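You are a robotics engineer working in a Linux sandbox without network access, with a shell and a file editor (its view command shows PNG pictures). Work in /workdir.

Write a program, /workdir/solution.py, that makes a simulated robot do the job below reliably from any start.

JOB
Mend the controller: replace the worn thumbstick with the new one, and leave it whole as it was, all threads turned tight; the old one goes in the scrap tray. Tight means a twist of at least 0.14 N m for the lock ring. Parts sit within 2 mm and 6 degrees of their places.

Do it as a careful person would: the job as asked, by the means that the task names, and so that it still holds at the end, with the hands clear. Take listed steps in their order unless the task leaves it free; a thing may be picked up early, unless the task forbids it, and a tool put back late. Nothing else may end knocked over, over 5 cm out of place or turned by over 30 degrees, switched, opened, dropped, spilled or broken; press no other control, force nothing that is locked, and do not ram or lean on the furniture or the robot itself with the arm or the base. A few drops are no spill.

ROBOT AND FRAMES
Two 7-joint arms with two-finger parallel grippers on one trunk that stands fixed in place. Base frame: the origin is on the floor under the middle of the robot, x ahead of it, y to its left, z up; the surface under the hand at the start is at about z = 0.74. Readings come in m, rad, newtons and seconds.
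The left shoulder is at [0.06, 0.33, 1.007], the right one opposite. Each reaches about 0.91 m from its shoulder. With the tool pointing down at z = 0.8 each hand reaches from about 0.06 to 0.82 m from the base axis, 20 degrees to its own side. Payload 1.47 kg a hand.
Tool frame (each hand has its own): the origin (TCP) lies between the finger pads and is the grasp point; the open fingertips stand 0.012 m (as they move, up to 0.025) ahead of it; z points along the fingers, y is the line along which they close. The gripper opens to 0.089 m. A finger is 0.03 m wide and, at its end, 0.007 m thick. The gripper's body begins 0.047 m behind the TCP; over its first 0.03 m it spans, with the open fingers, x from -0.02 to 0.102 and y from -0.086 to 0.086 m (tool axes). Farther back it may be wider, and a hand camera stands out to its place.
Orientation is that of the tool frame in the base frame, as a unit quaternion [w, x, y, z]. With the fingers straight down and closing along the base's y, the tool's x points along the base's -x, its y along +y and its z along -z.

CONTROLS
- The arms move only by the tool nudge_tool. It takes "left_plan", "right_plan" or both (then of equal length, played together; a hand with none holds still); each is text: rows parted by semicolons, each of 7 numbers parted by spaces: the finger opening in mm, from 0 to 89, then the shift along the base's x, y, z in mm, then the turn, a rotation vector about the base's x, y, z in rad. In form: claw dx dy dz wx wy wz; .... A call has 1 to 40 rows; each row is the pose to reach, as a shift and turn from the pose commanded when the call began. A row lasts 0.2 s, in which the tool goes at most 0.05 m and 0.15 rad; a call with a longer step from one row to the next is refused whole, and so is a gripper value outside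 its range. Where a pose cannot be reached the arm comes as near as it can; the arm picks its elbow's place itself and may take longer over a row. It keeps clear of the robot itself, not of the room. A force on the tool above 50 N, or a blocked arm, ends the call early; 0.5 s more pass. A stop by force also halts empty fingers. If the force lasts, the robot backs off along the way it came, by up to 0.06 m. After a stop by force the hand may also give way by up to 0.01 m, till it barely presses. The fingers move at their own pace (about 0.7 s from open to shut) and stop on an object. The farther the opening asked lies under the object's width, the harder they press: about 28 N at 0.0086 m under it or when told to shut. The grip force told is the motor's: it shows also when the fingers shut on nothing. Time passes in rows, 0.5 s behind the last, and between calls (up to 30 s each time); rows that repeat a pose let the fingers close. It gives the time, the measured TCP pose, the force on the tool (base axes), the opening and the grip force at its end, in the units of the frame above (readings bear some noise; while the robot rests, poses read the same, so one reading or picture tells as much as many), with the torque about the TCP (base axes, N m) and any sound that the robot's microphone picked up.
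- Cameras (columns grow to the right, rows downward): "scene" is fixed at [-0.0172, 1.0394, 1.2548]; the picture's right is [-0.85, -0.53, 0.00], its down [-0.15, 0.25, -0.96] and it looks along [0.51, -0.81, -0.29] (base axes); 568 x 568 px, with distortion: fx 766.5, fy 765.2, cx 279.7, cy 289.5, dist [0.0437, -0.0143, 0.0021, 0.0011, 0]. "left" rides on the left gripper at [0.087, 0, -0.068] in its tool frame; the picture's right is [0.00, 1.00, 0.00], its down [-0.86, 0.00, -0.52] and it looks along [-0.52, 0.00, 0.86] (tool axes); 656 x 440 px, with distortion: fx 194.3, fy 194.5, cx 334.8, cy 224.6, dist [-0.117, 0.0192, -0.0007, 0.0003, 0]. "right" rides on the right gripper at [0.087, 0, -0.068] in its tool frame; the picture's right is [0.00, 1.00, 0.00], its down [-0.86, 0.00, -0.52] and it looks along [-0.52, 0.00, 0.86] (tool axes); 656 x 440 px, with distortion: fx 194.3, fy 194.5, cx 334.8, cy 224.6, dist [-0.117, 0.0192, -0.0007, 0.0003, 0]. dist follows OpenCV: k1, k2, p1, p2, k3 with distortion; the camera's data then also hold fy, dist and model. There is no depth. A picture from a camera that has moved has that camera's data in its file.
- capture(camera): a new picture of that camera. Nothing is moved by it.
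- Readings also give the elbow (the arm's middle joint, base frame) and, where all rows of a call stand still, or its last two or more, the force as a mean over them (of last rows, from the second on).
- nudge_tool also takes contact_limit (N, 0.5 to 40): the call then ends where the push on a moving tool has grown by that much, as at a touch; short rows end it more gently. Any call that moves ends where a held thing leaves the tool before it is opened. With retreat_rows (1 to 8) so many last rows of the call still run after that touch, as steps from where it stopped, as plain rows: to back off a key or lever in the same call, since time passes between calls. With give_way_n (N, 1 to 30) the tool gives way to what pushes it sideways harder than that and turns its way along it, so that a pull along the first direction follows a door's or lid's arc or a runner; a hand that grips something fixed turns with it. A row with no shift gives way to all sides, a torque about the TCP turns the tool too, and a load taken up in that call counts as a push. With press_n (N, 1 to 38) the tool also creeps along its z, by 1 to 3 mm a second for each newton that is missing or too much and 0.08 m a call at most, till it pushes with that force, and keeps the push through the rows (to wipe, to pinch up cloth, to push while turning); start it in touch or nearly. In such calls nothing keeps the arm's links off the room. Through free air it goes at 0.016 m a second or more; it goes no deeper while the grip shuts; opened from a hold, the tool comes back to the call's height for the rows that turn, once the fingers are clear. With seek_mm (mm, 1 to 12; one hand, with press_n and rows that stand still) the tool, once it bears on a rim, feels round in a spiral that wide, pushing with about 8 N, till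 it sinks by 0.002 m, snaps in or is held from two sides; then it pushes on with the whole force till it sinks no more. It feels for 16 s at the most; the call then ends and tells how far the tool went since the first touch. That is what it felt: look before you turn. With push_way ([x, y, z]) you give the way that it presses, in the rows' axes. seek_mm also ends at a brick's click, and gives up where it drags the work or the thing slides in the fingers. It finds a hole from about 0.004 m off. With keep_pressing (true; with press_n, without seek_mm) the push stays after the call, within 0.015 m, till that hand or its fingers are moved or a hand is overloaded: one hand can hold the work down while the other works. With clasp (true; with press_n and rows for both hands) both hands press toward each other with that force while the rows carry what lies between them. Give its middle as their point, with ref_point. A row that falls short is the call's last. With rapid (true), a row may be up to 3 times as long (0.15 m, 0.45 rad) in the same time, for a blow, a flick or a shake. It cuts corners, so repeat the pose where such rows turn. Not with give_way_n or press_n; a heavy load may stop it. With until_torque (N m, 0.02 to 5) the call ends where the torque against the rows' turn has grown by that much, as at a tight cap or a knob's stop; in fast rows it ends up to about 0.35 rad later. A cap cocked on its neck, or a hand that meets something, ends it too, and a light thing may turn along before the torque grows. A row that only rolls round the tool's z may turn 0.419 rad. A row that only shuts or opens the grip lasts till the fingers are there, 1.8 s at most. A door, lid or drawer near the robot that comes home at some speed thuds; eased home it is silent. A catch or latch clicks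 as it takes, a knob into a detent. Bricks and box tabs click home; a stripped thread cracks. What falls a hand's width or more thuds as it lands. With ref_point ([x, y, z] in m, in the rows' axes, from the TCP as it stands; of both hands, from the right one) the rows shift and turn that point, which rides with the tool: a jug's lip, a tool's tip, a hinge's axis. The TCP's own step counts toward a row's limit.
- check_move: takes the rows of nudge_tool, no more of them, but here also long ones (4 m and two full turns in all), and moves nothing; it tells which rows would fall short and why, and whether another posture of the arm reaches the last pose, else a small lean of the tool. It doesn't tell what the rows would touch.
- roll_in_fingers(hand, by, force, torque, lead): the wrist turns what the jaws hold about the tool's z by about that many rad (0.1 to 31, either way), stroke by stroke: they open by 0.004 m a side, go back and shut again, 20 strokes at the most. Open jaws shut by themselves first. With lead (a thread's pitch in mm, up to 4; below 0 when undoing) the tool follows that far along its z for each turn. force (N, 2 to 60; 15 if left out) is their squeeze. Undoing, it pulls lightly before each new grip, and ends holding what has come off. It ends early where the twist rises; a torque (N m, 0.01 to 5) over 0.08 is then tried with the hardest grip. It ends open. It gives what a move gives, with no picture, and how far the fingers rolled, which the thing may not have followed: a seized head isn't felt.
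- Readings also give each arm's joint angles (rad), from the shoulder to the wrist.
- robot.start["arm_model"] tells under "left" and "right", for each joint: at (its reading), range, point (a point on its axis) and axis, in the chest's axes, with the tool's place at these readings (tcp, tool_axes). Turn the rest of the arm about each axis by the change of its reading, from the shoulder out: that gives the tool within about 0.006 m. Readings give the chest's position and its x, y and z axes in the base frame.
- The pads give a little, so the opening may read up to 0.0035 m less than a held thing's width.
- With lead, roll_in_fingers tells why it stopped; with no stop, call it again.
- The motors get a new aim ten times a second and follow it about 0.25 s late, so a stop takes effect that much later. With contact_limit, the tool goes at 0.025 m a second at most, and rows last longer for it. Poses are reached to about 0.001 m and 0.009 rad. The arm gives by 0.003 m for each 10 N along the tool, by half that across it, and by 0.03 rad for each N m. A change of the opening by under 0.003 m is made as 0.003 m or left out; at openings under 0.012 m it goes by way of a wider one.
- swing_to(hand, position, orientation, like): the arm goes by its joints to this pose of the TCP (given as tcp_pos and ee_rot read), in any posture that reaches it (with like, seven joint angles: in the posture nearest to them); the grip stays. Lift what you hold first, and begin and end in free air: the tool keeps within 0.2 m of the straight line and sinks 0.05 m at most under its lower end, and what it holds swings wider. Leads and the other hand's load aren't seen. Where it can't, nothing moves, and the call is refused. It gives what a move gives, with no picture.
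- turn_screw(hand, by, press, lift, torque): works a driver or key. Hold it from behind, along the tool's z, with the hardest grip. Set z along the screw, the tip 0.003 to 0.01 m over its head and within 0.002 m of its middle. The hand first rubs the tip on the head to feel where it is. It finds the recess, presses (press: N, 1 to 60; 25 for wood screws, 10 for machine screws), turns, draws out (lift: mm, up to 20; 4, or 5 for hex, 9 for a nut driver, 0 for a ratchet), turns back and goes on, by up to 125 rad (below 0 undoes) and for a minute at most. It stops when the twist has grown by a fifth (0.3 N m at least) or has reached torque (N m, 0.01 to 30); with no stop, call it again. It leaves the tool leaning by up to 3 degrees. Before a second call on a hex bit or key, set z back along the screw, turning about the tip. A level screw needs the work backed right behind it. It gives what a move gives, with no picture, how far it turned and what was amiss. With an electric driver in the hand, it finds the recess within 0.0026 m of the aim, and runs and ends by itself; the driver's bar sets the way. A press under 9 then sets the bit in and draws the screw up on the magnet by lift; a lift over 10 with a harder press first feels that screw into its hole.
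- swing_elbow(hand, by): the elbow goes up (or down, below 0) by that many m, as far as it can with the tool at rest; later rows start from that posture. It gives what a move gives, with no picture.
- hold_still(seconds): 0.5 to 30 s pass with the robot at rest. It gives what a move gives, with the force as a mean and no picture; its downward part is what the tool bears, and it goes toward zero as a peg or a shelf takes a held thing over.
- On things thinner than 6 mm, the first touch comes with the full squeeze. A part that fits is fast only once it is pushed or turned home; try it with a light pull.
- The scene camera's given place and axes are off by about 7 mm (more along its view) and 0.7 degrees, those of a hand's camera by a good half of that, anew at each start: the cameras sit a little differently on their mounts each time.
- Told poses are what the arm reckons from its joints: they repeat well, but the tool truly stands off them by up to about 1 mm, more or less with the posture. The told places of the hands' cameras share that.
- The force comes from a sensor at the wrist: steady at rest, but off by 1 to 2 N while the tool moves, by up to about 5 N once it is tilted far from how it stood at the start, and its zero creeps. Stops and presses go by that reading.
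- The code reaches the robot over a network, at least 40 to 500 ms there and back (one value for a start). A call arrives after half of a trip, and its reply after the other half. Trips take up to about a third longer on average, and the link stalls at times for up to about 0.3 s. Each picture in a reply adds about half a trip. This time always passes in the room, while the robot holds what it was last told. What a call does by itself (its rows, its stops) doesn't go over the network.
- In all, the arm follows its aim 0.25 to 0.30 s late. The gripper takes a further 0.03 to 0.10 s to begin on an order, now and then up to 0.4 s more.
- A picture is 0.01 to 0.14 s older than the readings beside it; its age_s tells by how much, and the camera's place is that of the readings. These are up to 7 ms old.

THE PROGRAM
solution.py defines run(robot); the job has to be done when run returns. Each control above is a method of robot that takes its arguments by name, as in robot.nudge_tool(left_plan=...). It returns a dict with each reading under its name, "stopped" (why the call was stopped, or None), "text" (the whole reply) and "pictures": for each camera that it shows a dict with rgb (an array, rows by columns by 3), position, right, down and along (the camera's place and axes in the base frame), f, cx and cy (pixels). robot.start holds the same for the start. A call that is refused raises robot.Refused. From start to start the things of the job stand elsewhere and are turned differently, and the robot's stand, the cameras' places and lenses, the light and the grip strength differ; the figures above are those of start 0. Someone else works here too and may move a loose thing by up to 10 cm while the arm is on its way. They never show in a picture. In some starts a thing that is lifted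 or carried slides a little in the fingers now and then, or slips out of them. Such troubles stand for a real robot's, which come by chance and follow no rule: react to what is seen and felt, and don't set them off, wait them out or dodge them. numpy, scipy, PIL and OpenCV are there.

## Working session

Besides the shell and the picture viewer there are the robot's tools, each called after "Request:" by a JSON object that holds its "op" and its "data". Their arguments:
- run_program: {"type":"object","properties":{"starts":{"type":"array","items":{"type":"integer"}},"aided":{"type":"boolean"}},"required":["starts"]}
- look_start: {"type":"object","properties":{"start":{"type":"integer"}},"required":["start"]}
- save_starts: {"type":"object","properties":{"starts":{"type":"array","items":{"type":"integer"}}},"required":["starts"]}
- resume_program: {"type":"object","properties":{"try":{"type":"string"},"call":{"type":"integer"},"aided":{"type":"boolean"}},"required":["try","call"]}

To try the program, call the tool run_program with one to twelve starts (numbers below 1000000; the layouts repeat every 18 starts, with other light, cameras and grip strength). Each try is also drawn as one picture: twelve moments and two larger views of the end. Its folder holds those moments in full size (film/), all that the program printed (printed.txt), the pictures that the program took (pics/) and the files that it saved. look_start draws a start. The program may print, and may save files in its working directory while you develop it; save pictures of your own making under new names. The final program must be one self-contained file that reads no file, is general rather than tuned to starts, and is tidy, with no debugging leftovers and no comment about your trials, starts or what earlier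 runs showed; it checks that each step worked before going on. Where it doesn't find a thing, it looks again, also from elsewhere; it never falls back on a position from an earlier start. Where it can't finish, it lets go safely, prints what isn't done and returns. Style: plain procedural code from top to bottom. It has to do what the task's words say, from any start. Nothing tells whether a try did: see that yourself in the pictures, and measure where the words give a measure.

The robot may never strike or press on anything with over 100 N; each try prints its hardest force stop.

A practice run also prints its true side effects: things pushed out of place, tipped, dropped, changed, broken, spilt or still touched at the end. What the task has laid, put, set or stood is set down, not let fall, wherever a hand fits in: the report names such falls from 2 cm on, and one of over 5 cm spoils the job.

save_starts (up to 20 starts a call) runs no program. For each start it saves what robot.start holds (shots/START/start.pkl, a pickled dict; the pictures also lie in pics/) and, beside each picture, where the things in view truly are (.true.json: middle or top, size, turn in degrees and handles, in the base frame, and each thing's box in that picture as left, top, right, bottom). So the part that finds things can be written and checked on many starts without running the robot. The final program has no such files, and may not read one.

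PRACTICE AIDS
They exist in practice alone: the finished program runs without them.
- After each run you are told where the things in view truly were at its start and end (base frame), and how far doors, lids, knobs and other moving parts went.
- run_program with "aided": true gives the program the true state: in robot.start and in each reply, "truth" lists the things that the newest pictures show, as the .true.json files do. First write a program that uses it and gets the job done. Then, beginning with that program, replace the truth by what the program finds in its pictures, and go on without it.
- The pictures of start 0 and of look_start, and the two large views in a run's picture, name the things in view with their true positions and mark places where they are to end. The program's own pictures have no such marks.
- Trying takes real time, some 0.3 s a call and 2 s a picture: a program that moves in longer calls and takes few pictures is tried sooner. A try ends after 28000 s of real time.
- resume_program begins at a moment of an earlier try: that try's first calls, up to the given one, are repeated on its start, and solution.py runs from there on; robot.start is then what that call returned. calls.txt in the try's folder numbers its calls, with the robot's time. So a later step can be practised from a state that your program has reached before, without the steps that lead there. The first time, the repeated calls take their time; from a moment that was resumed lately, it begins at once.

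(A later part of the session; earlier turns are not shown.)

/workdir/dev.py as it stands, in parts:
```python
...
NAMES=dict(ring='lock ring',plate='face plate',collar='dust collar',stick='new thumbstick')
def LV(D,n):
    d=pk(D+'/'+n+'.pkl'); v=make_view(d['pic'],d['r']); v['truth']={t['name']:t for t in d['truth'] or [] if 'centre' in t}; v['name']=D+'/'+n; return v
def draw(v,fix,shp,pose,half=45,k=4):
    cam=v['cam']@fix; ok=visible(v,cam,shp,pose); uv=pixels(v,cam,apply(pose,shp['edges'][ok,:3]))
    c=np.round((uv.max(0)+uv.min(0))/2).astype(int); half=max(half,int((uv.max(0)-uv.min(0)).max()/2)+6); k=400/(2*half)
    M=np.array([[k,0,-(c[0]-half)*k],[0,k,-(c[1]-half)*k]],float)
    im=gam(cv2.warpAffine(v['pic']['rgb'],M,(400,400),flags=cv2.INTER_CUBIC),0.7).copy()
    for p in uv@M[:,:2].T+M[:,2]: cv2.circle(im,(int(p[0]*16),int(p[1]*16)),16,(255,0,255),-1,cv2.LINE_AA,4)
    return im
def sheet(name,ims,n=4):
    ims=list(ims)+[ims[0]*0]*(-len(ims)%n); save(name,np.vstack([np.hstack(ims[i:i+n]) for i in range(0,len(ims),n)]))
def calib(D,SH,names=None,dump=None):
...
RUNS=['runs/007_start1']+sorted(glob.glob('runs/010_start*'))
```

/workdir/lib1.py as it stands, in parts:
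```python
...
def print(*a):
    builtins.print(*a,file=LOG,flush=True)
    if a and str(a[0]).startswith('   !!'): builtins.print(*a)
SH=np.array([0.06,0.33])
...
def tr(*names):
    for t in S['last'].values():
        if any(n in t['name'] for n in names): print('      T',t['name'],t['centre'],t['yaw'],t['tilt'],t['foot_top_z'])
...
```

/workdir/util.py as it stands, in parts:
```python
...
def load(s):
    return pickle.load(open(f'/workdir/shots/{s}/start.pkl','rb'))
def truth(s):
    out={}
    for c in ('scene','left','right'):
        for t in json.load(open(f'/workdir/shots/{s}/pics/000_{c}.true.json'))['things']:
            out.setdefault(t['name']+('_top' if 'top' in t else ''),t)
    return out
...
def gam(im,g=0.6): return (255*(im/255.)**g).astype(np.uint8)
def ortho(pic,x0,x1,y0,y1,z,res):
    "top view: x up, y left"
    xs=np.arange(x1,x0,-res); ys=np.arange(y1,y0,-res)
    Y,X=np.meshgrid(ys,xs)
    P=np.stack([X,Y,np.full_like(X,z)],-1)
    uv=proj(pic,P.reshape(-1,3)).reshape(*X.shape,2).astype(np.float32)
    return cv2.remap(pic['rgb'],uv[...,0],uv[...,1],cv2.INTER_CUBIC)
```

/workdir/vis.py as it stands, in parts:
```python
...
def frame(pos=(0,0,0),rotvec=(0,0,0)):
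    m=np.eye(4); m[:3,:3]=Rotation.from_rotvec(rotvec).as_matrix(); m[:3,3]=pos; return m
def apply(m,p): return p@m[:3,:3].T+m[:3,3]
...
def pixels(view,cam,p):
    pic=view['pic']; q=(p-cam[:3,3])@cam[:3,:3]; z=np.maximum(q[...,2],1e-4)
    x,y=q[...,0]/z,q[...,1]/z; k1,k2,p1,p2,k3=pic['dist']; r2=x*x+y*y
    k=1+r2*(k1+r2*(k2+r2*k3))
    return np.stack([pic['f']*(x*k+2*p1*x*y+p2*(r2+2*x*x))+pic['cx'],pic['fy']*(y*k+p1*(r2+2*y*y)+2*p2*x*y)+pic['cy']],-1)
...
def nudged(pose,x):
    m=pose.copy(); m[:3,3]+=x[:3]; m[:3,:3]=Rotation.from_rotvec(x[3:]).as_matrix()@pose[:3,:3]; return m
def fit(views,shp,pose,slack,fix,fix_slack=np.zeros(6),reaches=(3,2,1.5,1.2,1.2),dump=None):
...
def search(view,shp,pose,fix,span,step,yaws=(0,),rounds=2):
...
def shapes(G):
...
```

View /workdir/start0/pics/000_scene.png

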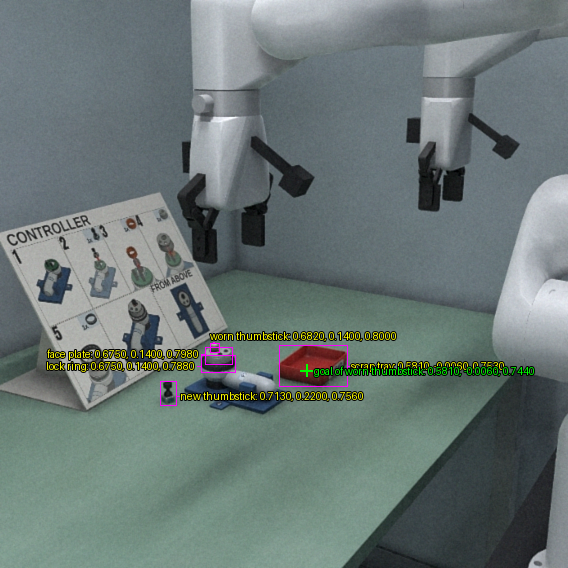

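```bash
cd /workdir && cat > t3.py <<'E'
from dev import *
D='runs/010_start0'
ims=[]
for n in ['over0','over1','cal0','cal1','ring_see','ring_hov','plate_see','plate_hov','collar_see']:
    v=LV(D,n); ims.append(v['pic']['rgb'])
sheet('a',ims,3)
E
python t3.py
```

```text
(no output)
```

View /workdir/tmp/a.png

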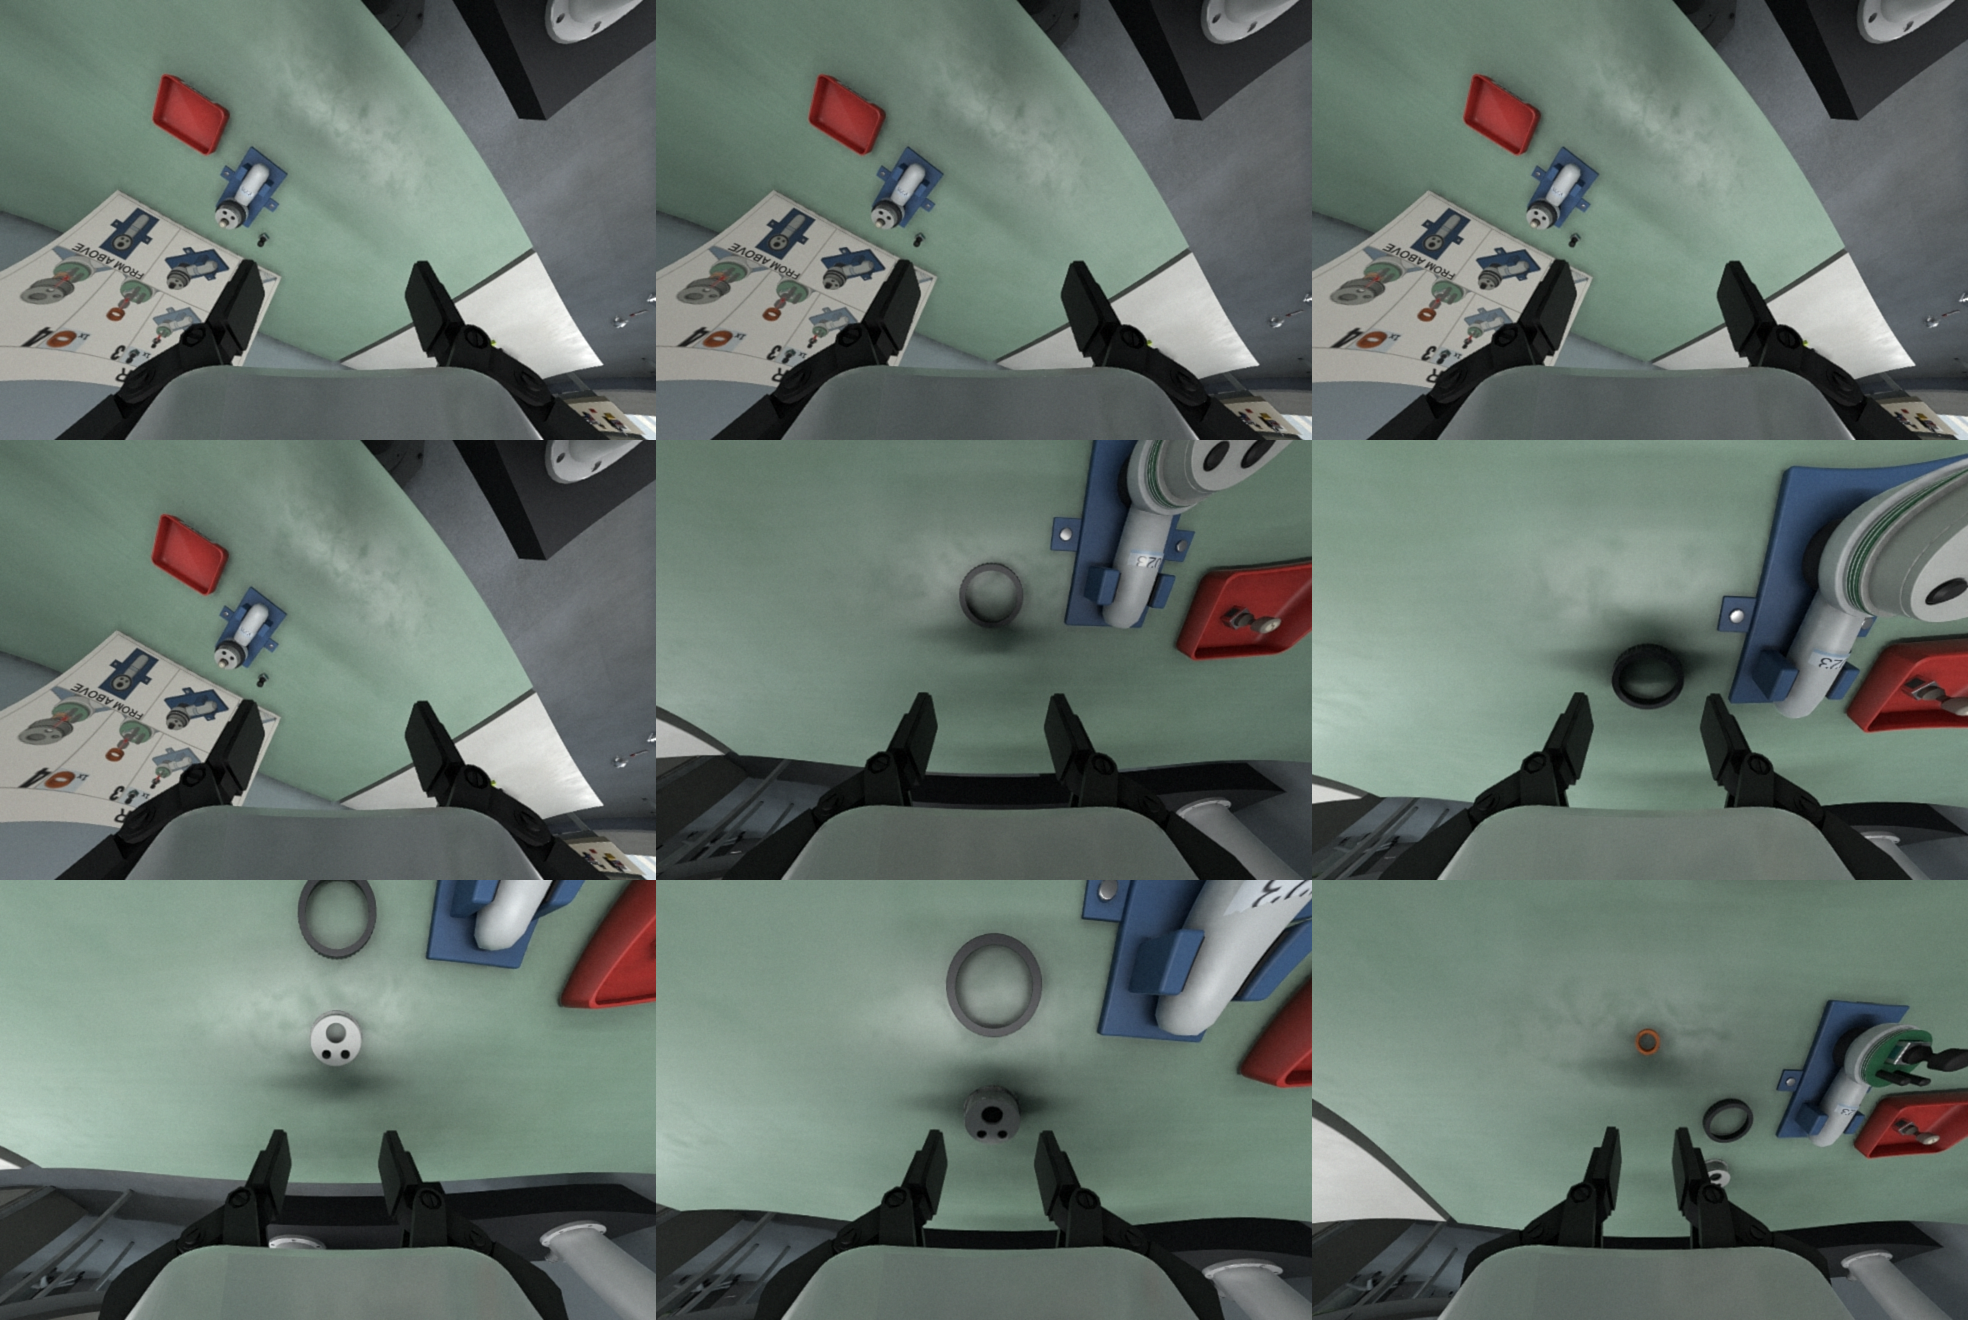

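```bash
cd /workdir && cat > t3.py <<'E'
from dev import *
import pickle
G=json.load(open('G.json')); G.update(ringR=27,ringZt=11.8,ringr=21.8,ringZi=12); SH=shapes(G)
out={}
for D in RUNS:
    vs,p0,p,fix,q=calib(D,SH); out[D]=(p,fix); print(D,q)
pickle.dump(out,open('cal.pkl','wb'))
for s in range(18):
    t=util.truth(s); st=util.load(s); c=np.array(t['face plate']['centre']); n=np.array(t['new thumbstick']['centre']); tr=np.array(t['scrap tray']['centre'])
    f=lambda p: round(float(np.hypot(p[0]-.06,p[1]-.33)),3)
    print(s,c[:2],f(c),n[:2],f(n),tr[:2],f(tr),t['leaflet']['centre'][:2],t['leaflet']['yaw'],st['left_joint angles'][6],st['left_tcp_pos'],st['left_ee_rot'])
E
python t3.py
cat > t4.py <<'E'
from dev import *
import pickle
cal=pickle.load(open('cal.pkl','rb'))
ims=[]
for D in ['runs/010_start5']:
  for tag,name in (('ring','lock ring'),('plate','face plate'),('collar','dust collar'),('new','new thumbstick')):
    for s in ('put','see','hov','grip2','over'):
        v=LV(D,tag+'_'+s); c=np.array(v['truth'][name]['centre']); uv=pixels(v,v['cam']@cal[D][1],c)
        h={'ring':70,'plate':60,'collar':35,'new':40}[tag]; k=380/(2*h)
        ims.append(gam(cv2.warpAffine(v['pic']['rgb'],np.array([[k,0,-(uv[0]-h)*k],[0,k,-(uv[1]-h)*k]]),(380,380),flags=cv2.INTER_CUBIC),.6))
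sheet('a',ims,5)
E
python t4.py
```

```text
runs/007_start1 0.7404576072163492
runs/010_start0 0.7459024676469167
runs/010_start13 0.6942703689102615
runs/010_start14 0.7048028703187943
runs/010_start17 0.6951021999920679
runs/010_start2 0.7427301651900764
runs/010_start5 0.6483973595108651
runs/010_start7 0.7294388539436725
runs/010_start8 0.772071586494422Traceback (most recent call last):
  File "/workdir/t3.py", line 11, in <module>
    print(s,c[:2],f(c),n[:2],f(n),tr[:2],f(tr),t['leaflet']['centre'][:2],t['leaflet']['yaw'],st['left_joint angles'][6],st['left_tcp_pos'],st['left_ee_rot'])
                                               ~^^^^^^^^^^^
KeyError: 'leaflet'
```

View /workdir/tmp/a.png

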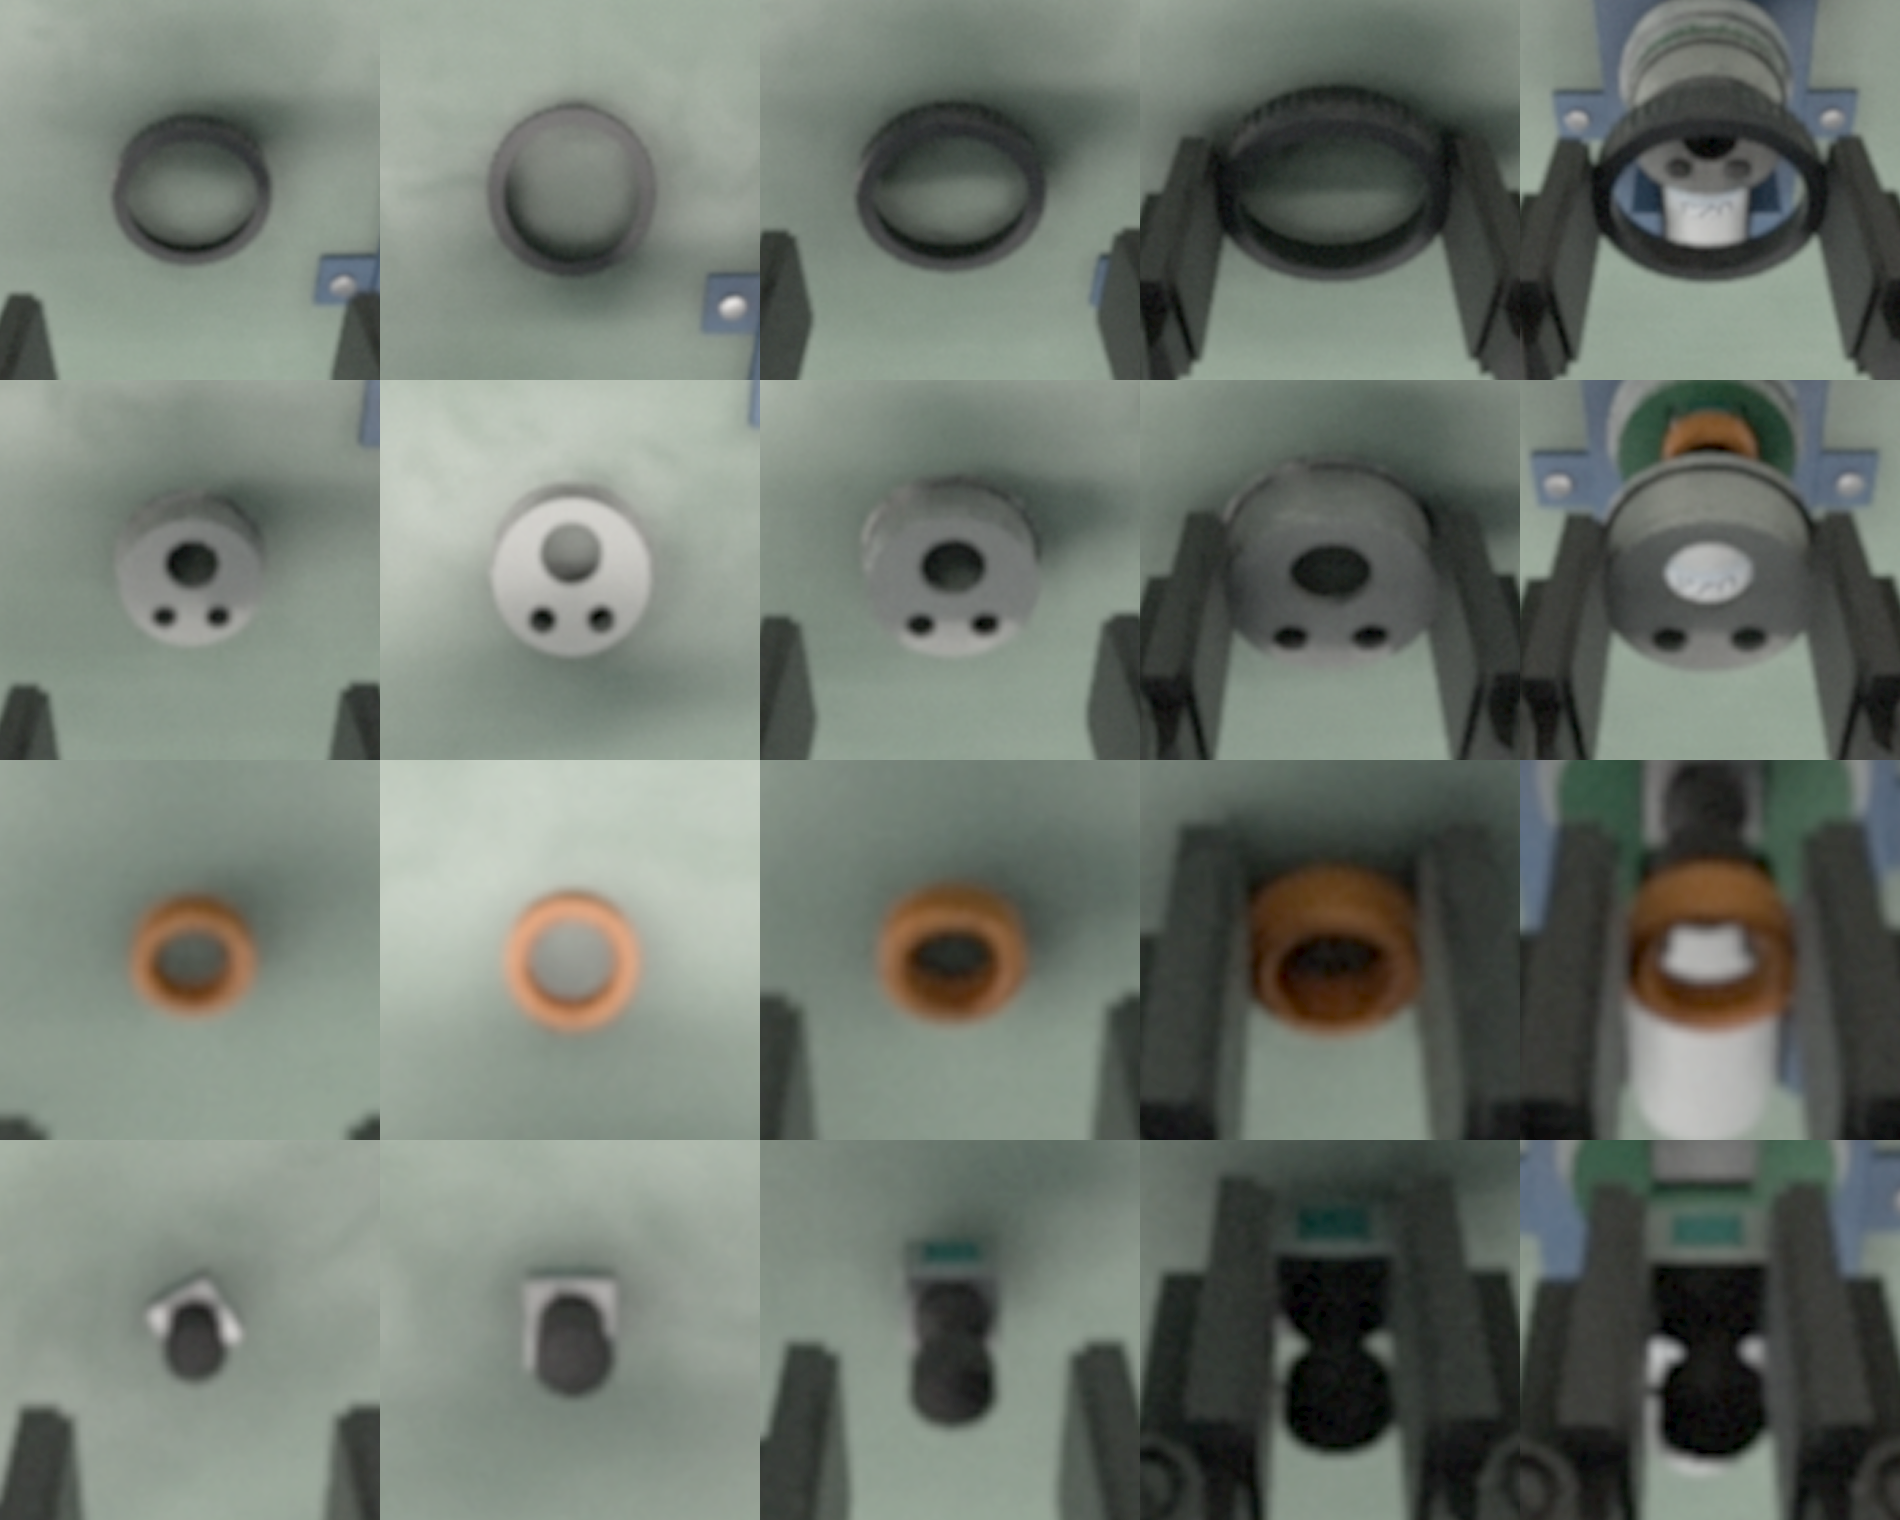

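```bash
cd /workdir && cat > t5.py <<'E'
from dev import *
import pickle,sys
from scipy.optimize import least_squares
np.set_printoptions(precision=2,suppress=True,linewidth=150)
cal=pickle.load(open('cal.pkl','rb'))
G=json.load(open('G.json')); G.update(ringR=27,ringZt=11.8,ringr=21.8,ringZi=12)
KEYS=dict(ring='ringR ringRb ringZb ringZt ringr ringZi ringrl ringZl',plate='plR plZ flR flZ hR hX bR bX bY hZ',collar='coR coRb coZb coZt cor corb coZi coZib',stick='sA sZ tA tZ0 tZ1 capR capZ capZb capRb')
for part in sys.argv[1:]:
  keys=KEYS[part].split(); tag={'stick':'new'}.get(part,part); name=NAMES[part]
  for it in range(3):
    SH=shapes(G); data=[]; ims=[]
    for D in RUNS:
        if not os.path.exists(D+'/'+tag+'_see.pkl'): continue
        fix=cal[D][1]; vs=[LV(D,tag+'_'+s) for s in ('see','hov','at2','put')]
        t=vs[0]['truth'][name]; vs=[v for v in vs if v['truth'][name]['centre']==t['centre']]
        p0=frame([*t['centre'][:2],.74],[0,0,np.radians(t['yaw']+90)])
        p=search(vs[0],SH[part],p0,fix,.003,.0005,rounds=1); dump=[]
        p,_,q=fit(vs,SH[part],p,[.01,.01,0,0,0,.1*(part in('plate','stick'))],fix,reaches=(2,1.5,1.2,1.2),dump=dump)
        data.append((p,fix,dump))
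        if it==2: print(D,len(vs),(p-p0)[:3,3]*1000,np.degrees(np.arctan2(p[1,0],p[0,0])).round(1),t['yaw'],round(q,2)); ims+=[draw(v,fix,SH[part],p,20) for v in vs[:3]]
    def f(x):
        g=dict(G); g.update({k:G[k]+x[i] for i,k in enumerate(keys)}); E=shapes(g)[part]['edges'][:,:3]; out=[x[:len(keys)]*0.7]
        for j,(p,fix,dump) in enumerate(data):
            y=x[len(keys)+3*j:][:3]*1e-3; m=nudged(p,np.r_[y[:2],0,0,0,y[2]*30*(part in('plate','stick'))]); out.append(y)
            out+=[np.sqrt(w)*((pixels(v,v['cam']@fix,apply(m,E[ok]))-uv)*n).sum(1) for v,_,uv,n,w,ok in dump]
        return np.concatenate(out)
    r=least_squares(f,np.zeros(len(keys)+3*len(data)),loss='cauchy',f_scale=.35,max_nfev=8)
    G.update({k:round(float(G[k]+r.x[i]),2) for i,k in enumerate(keys)}); print({k:G[k] for k in keys},np.median(abs(r.fun)))
  sheet(part,ims[:6],3)
json.dump(G,open('G2.json','w'))
E
python t5.py ring plate collar stick; python -c "
import cv2,numpy as np
cv2.imwrite('tmp/a.png',np.vstack([np.hstack([cv2.imread('tmp/%s.png'%n) for n in r]) for r in (('ring','plate'),('collar','stick'))])[::1,::1])"
```

```text
{'ringR': 27.22, 'ringRb': 27.69, 'ringZb': 0.69, 'ringZt': 10.53, 'ringr': 21.91, 'ringZi': 11.09, 'ringrl': 22.38, 'ringZl': 3.59} 0.14199952892464404
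{'ringR': 27.38, 'ringRb': 27.79, 'ringZb': 0.61, 'ringZt': 9.88, 'ringr': 21.96, 'ringZi': 10.97, 'ringrl': 23.25, 'ringZl': 1.56} 0.16084675677832505
runs/007_start1 4 [-0.83  0.25  0.  ] -1.0 -91.0 0.6
runs/010_start0 4 [-0.13  0.19  0.  ] 0.0 -90.0 0.61
runs/010_start13 4 [ 0.4  -0.23  0.  ] -1.0 -91.0 0.57
runs/010_start14 4 [-0.95 -1.75  0.  ] 0.0 -90.0 0.58
runs/010_start17 4 [-0.55 -0.09  0.  ] 0.0 -90.0 0.52
runs/010_start2 4 [-0.27  0.59  0.  ] -1.0 -91.0 0.58
runs/010_start5 4 [-1.44 -0.37  0.  ] 0.0 -90.0 0.55
runs/010_start7 4 [-0.85 -0.1   0.  ] 0.0 -90.0 0.63
{'ringR': 27.48, 'ringRb': 27.81, 'ringZb': 0.59, 'ringZt': 9.45, 'ringr': 21.97, 'ringZi': 10.96, 'ringrl': 23.93, 'ringZl': 0.54} 0.16643426973110853
{'plR': 20.89, 'plZ': 16.57, 'flR': 23.75, 'flZ': 0.31, 'hR': 7.94, 'hX': 7.26, 'bR': 3.7, 'bX': -10.4, 'bY': 8.06, 'hZ': 16.65} 0.15419137578771472
{'plR': 20.89, 'plZ': 16.54, 'flR': 23.8, 'flZ': 0.19, 'hR': 7.9, 'hX': 7.3, 'bR': 3.7, 'bX': -10.39, 'bY': 8.06, 'hZ': 16.62} 0.1607435533587499
runs/007_start1 4 [-1.47  0.22  0.  ] -0.1 -90.0 0.72
runs/010_start0 4 [-0.71  0.13  0.  ] 0.3 -90.0 0.69
runs/010_start13 4 [-0.6  -0.08  0.  ] 0.0 -90.0 0.69
runs/010_start14 4 [-0.61 -0.97  0.  ] -0.2 -90.0 0.65
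runs/010_start17 4 [-0.85  0.48  0.  ] -6.9 -97.0 0.67
runs/010_start2 4 [-0.41  0.65  0.  ] -0.7 -91.0 0.66
runs/010_start5 4 [-1.25 -0.28  0.  ] -0.9 -91.0 0.62
runs/010_start7 4 [-0.55  0.25  0.  ] 0.1 -90.0 0.73
{'plR': 20.89, 'plZ': 16.53, 'flR': 23.79, 'flZ': 0.0, 'hR': 7.9, 'hX': 7.31, 'bR': 3.7, 'bX': -10.39, 'bY': 8.06, 'hZ': 16.62} 0.15958431017952174
{'coR': 10.79, 'coRb': 10.71, 'coZb': -0.12, 'coZt': 7.01, 'cor': 7.3, 'corb': 7.6, 'coZi': 6.73, 'coZib': 0.29} 0.15814513929402219
{'coR': 10.8, 'coRb': 10.71, 'coZb': -0.12, 'coZt': 6.97, 'cor': 7.27, 'corb': 7.61, 'coZi': 6.67, 'coZib': 0.28} 0.15742817922590358
runs/007_start1 4 [-1.07  0.96  0.  ] 0.0 -90.0 0.76
runs/010_start0 4 [-0.31  0.61  0.  ] 0.0 -90.0 0.73
runs/010_start13 4 [0.26 0.07 0.  ] 17.0 -73.0 0.73
runs/010_start14 4 [-0.95 -1.01  0.  ] 0.0 -90.0 0.7
runs/010_start17 4 [-0.46 -0.19  0.  ] 0.0 -90.0 0.72
runs/010_start2 3 [-0.01  0.61  0.  ] 0.0 -90.0 0.75
runs/010_start5 4 [-1.56 -0.3   0.  ] -1.0 -91.0 0.68
runs/010_start7 4 [-0.48 -0.43  0.  ] 0.0 -90.0 0.77
{'coR': 10.8, 'coRb': 10.71, 'coZb': -0.13, 'coZt': 6.96, 'cor': 7.27, 'corb': 7.61, 'coZi': 6.67, 'coZib': 0.28} 0.1590831894366149
{'sA': 8.37, 'sZ': 11.38, 'tA': 5.03, 'tZ0': 1.33, 'tZ1': 8.87, 'capR': 6.75, 'capZ': 31.69, 'capZb': 24.78, 'capRb': 6.74} 0.1753464071469079
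{'sA': 8.4, 'sZ': 11.51, 'tA': 4.98, 'tZ0': 1.14, 'tZ1': 8.76, 'capR': 6.69, 'capZ': 31.61, 'capZb': 24.57, 'capRb': 6.7} 0.18179552707146307
runs/007_start1 4 [-0.57  0.48  0.  ] -179.4 90.0 0.64
runs/010_start0 4 [ 0.45 -0.23  0.  ] -91.1 -180.0 0.54
runs/010_start13 4 [ 0.4  -0.66  0.  ] -89.3 -179.0 0.58
runs/010_start14 4 [-0.44 -1.83  0.  ] -1.2 -90.0 0.59
runs/010_start17 4 [ 0.4 -0.6  0. ] -89.3 -179.0 0.52
runs/010_start2 4 [0.74 0.42 0.  ] -178.0 91.0 0.63
runs/010_start5 4 [-0.35 -0.29  0.  ] -89.1 -180.0 0.5
runs/010_start7 4 [-0.24 -0.24  0.  ] -89.6 -180.0 0.64
{'sA': 8.41, 'sZ': 11.53, 'tA': 4.98, 'tZ0': 1.03, 'tZ1': 8.72, 'capR': 6.69, 'capZ': 31.58, 'capZb': 24.51, 'capRb': 6.7} 0.18341672428205186
```

View /workdir/tmp/a.png

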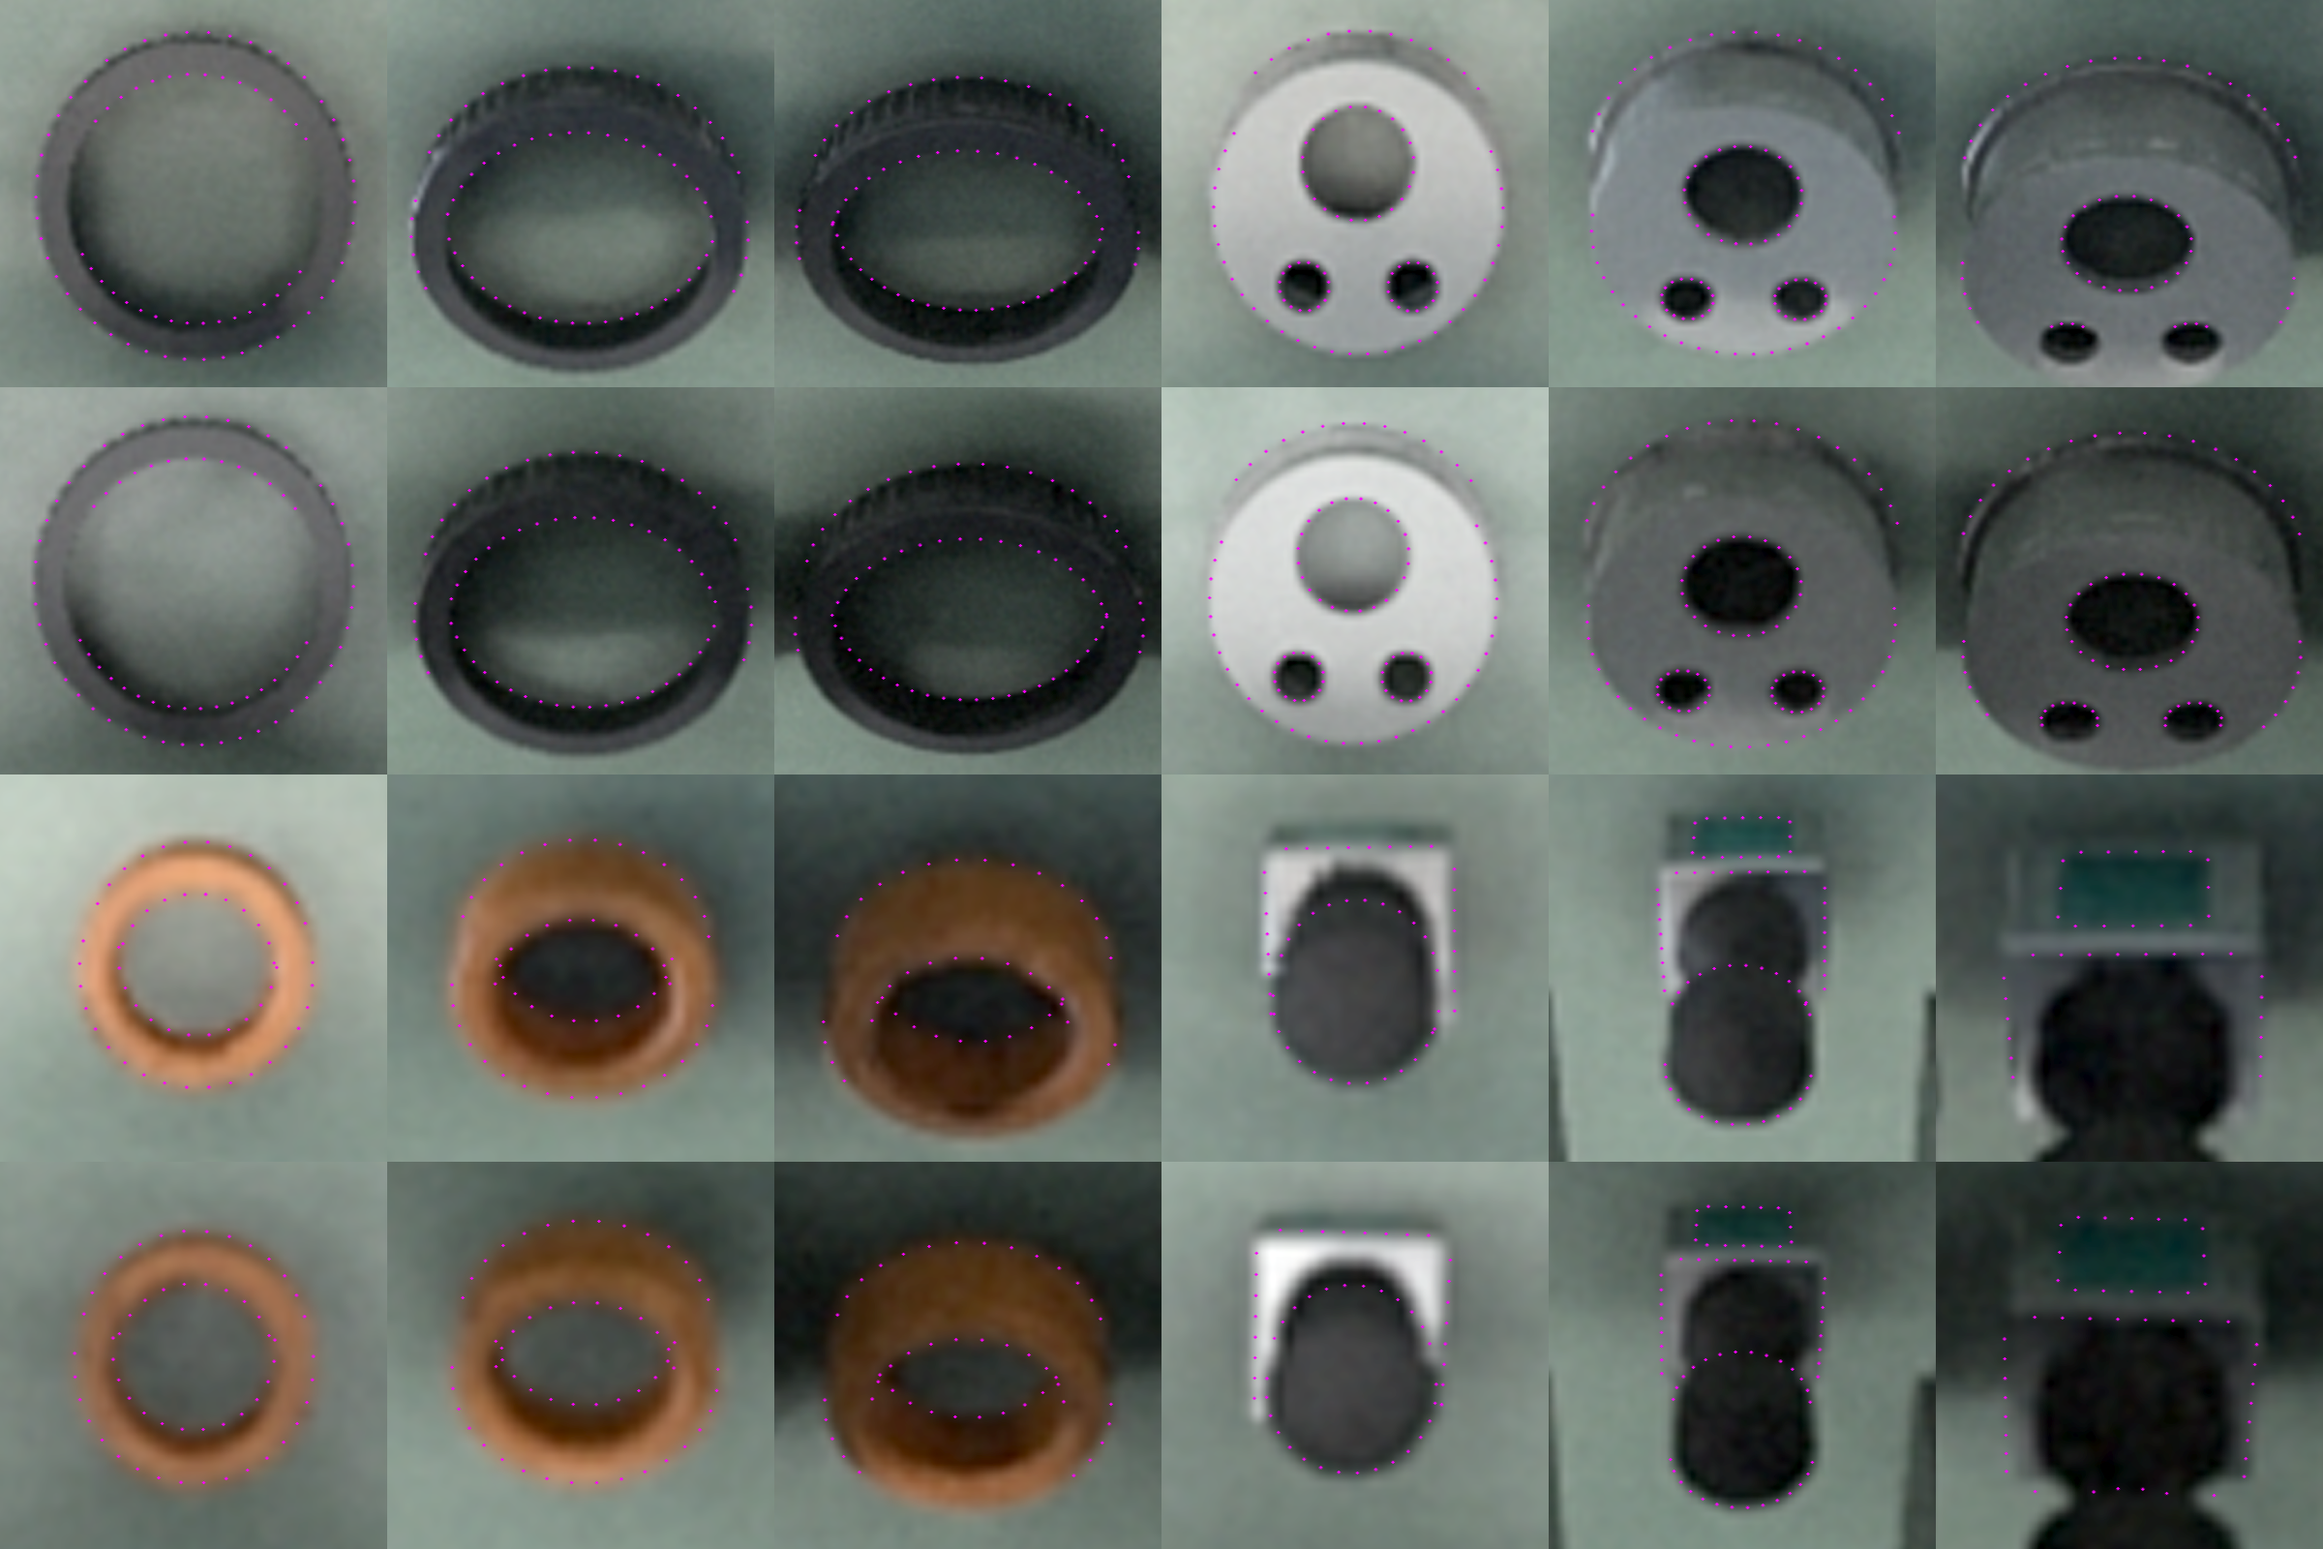

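```bash
cd /workdir && cat > t6.py <<'E'
from dev import *
ims=[]
for D in RUNS[:9]:
    v=LV(D,'over0'); im=cv2.GaussianBlur(v['pic']['rgb'].astype(np.float32),(0,0),1)
    g=(im[...,1]-(im[...,0]+im[...,2])/2)/(im.mean(2)+15)
    o=util.ortho(v['pic'],0.25,1.0,-0.4,0.55,0.745,0.002)
    og=util.ortho(dict(v['pic'],rgb=g),0.25,1.0,-0.4,0.55,0.745,0.002)
    ims+=[o,cv2.applyColorMap(np.clip((og+.1)/.4*255,0,255).astype(np.uint8),cv2.COLORMAP_JET)[...,::-1]]
sheet('a',ims[:16],4)
for s in range(18):
    t=util.truth(s); st=util.load(s); c=np.array(t['face plate']['centre']); n=np.array(t['new thumbstick']['centre']); tr=np.array(t['scrap tray']['centre'])
    f=lambda p: round(float(np.hypot(p[0]-.06,p[1]-.33)),3)
    print(s,c,t['face plate']['yaw'],f(c),n[:2],f(n),tr[:2],f(tr),st['left_joint angles'][6],st['left_tcp_pos'],st['left_ee_rot'])
for D in RUNS:
    v=LV(D,'over0'); print(D,v['truth'].get('leaflet'),v['truth']['face plate']['centre'])
E
python t6.py
```

```text
0 [0.675 0.14  0.798] -90.0 0.644 [0.713 0.22 ] 0.662 [ 0.581 -0.006] 0.62 2.717 [0.4963, 0.3442, 1.0492] [-0.001, 0.0, 1.0, 0.0]Traceback (most recent call last):
  File "/workdir/t6.py", line 11, in <module>
    t=util.truth(s); st=util.load(s); c=np.array(t['face plate']['centre']); n=np.array(t['new thumbstick']['centre']); tr=np.array(t['scrap tray']['centre'])
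                                                                                                                                    ~^^^^^^^^^^^^^^
KeyError: 'scrap tray'
```

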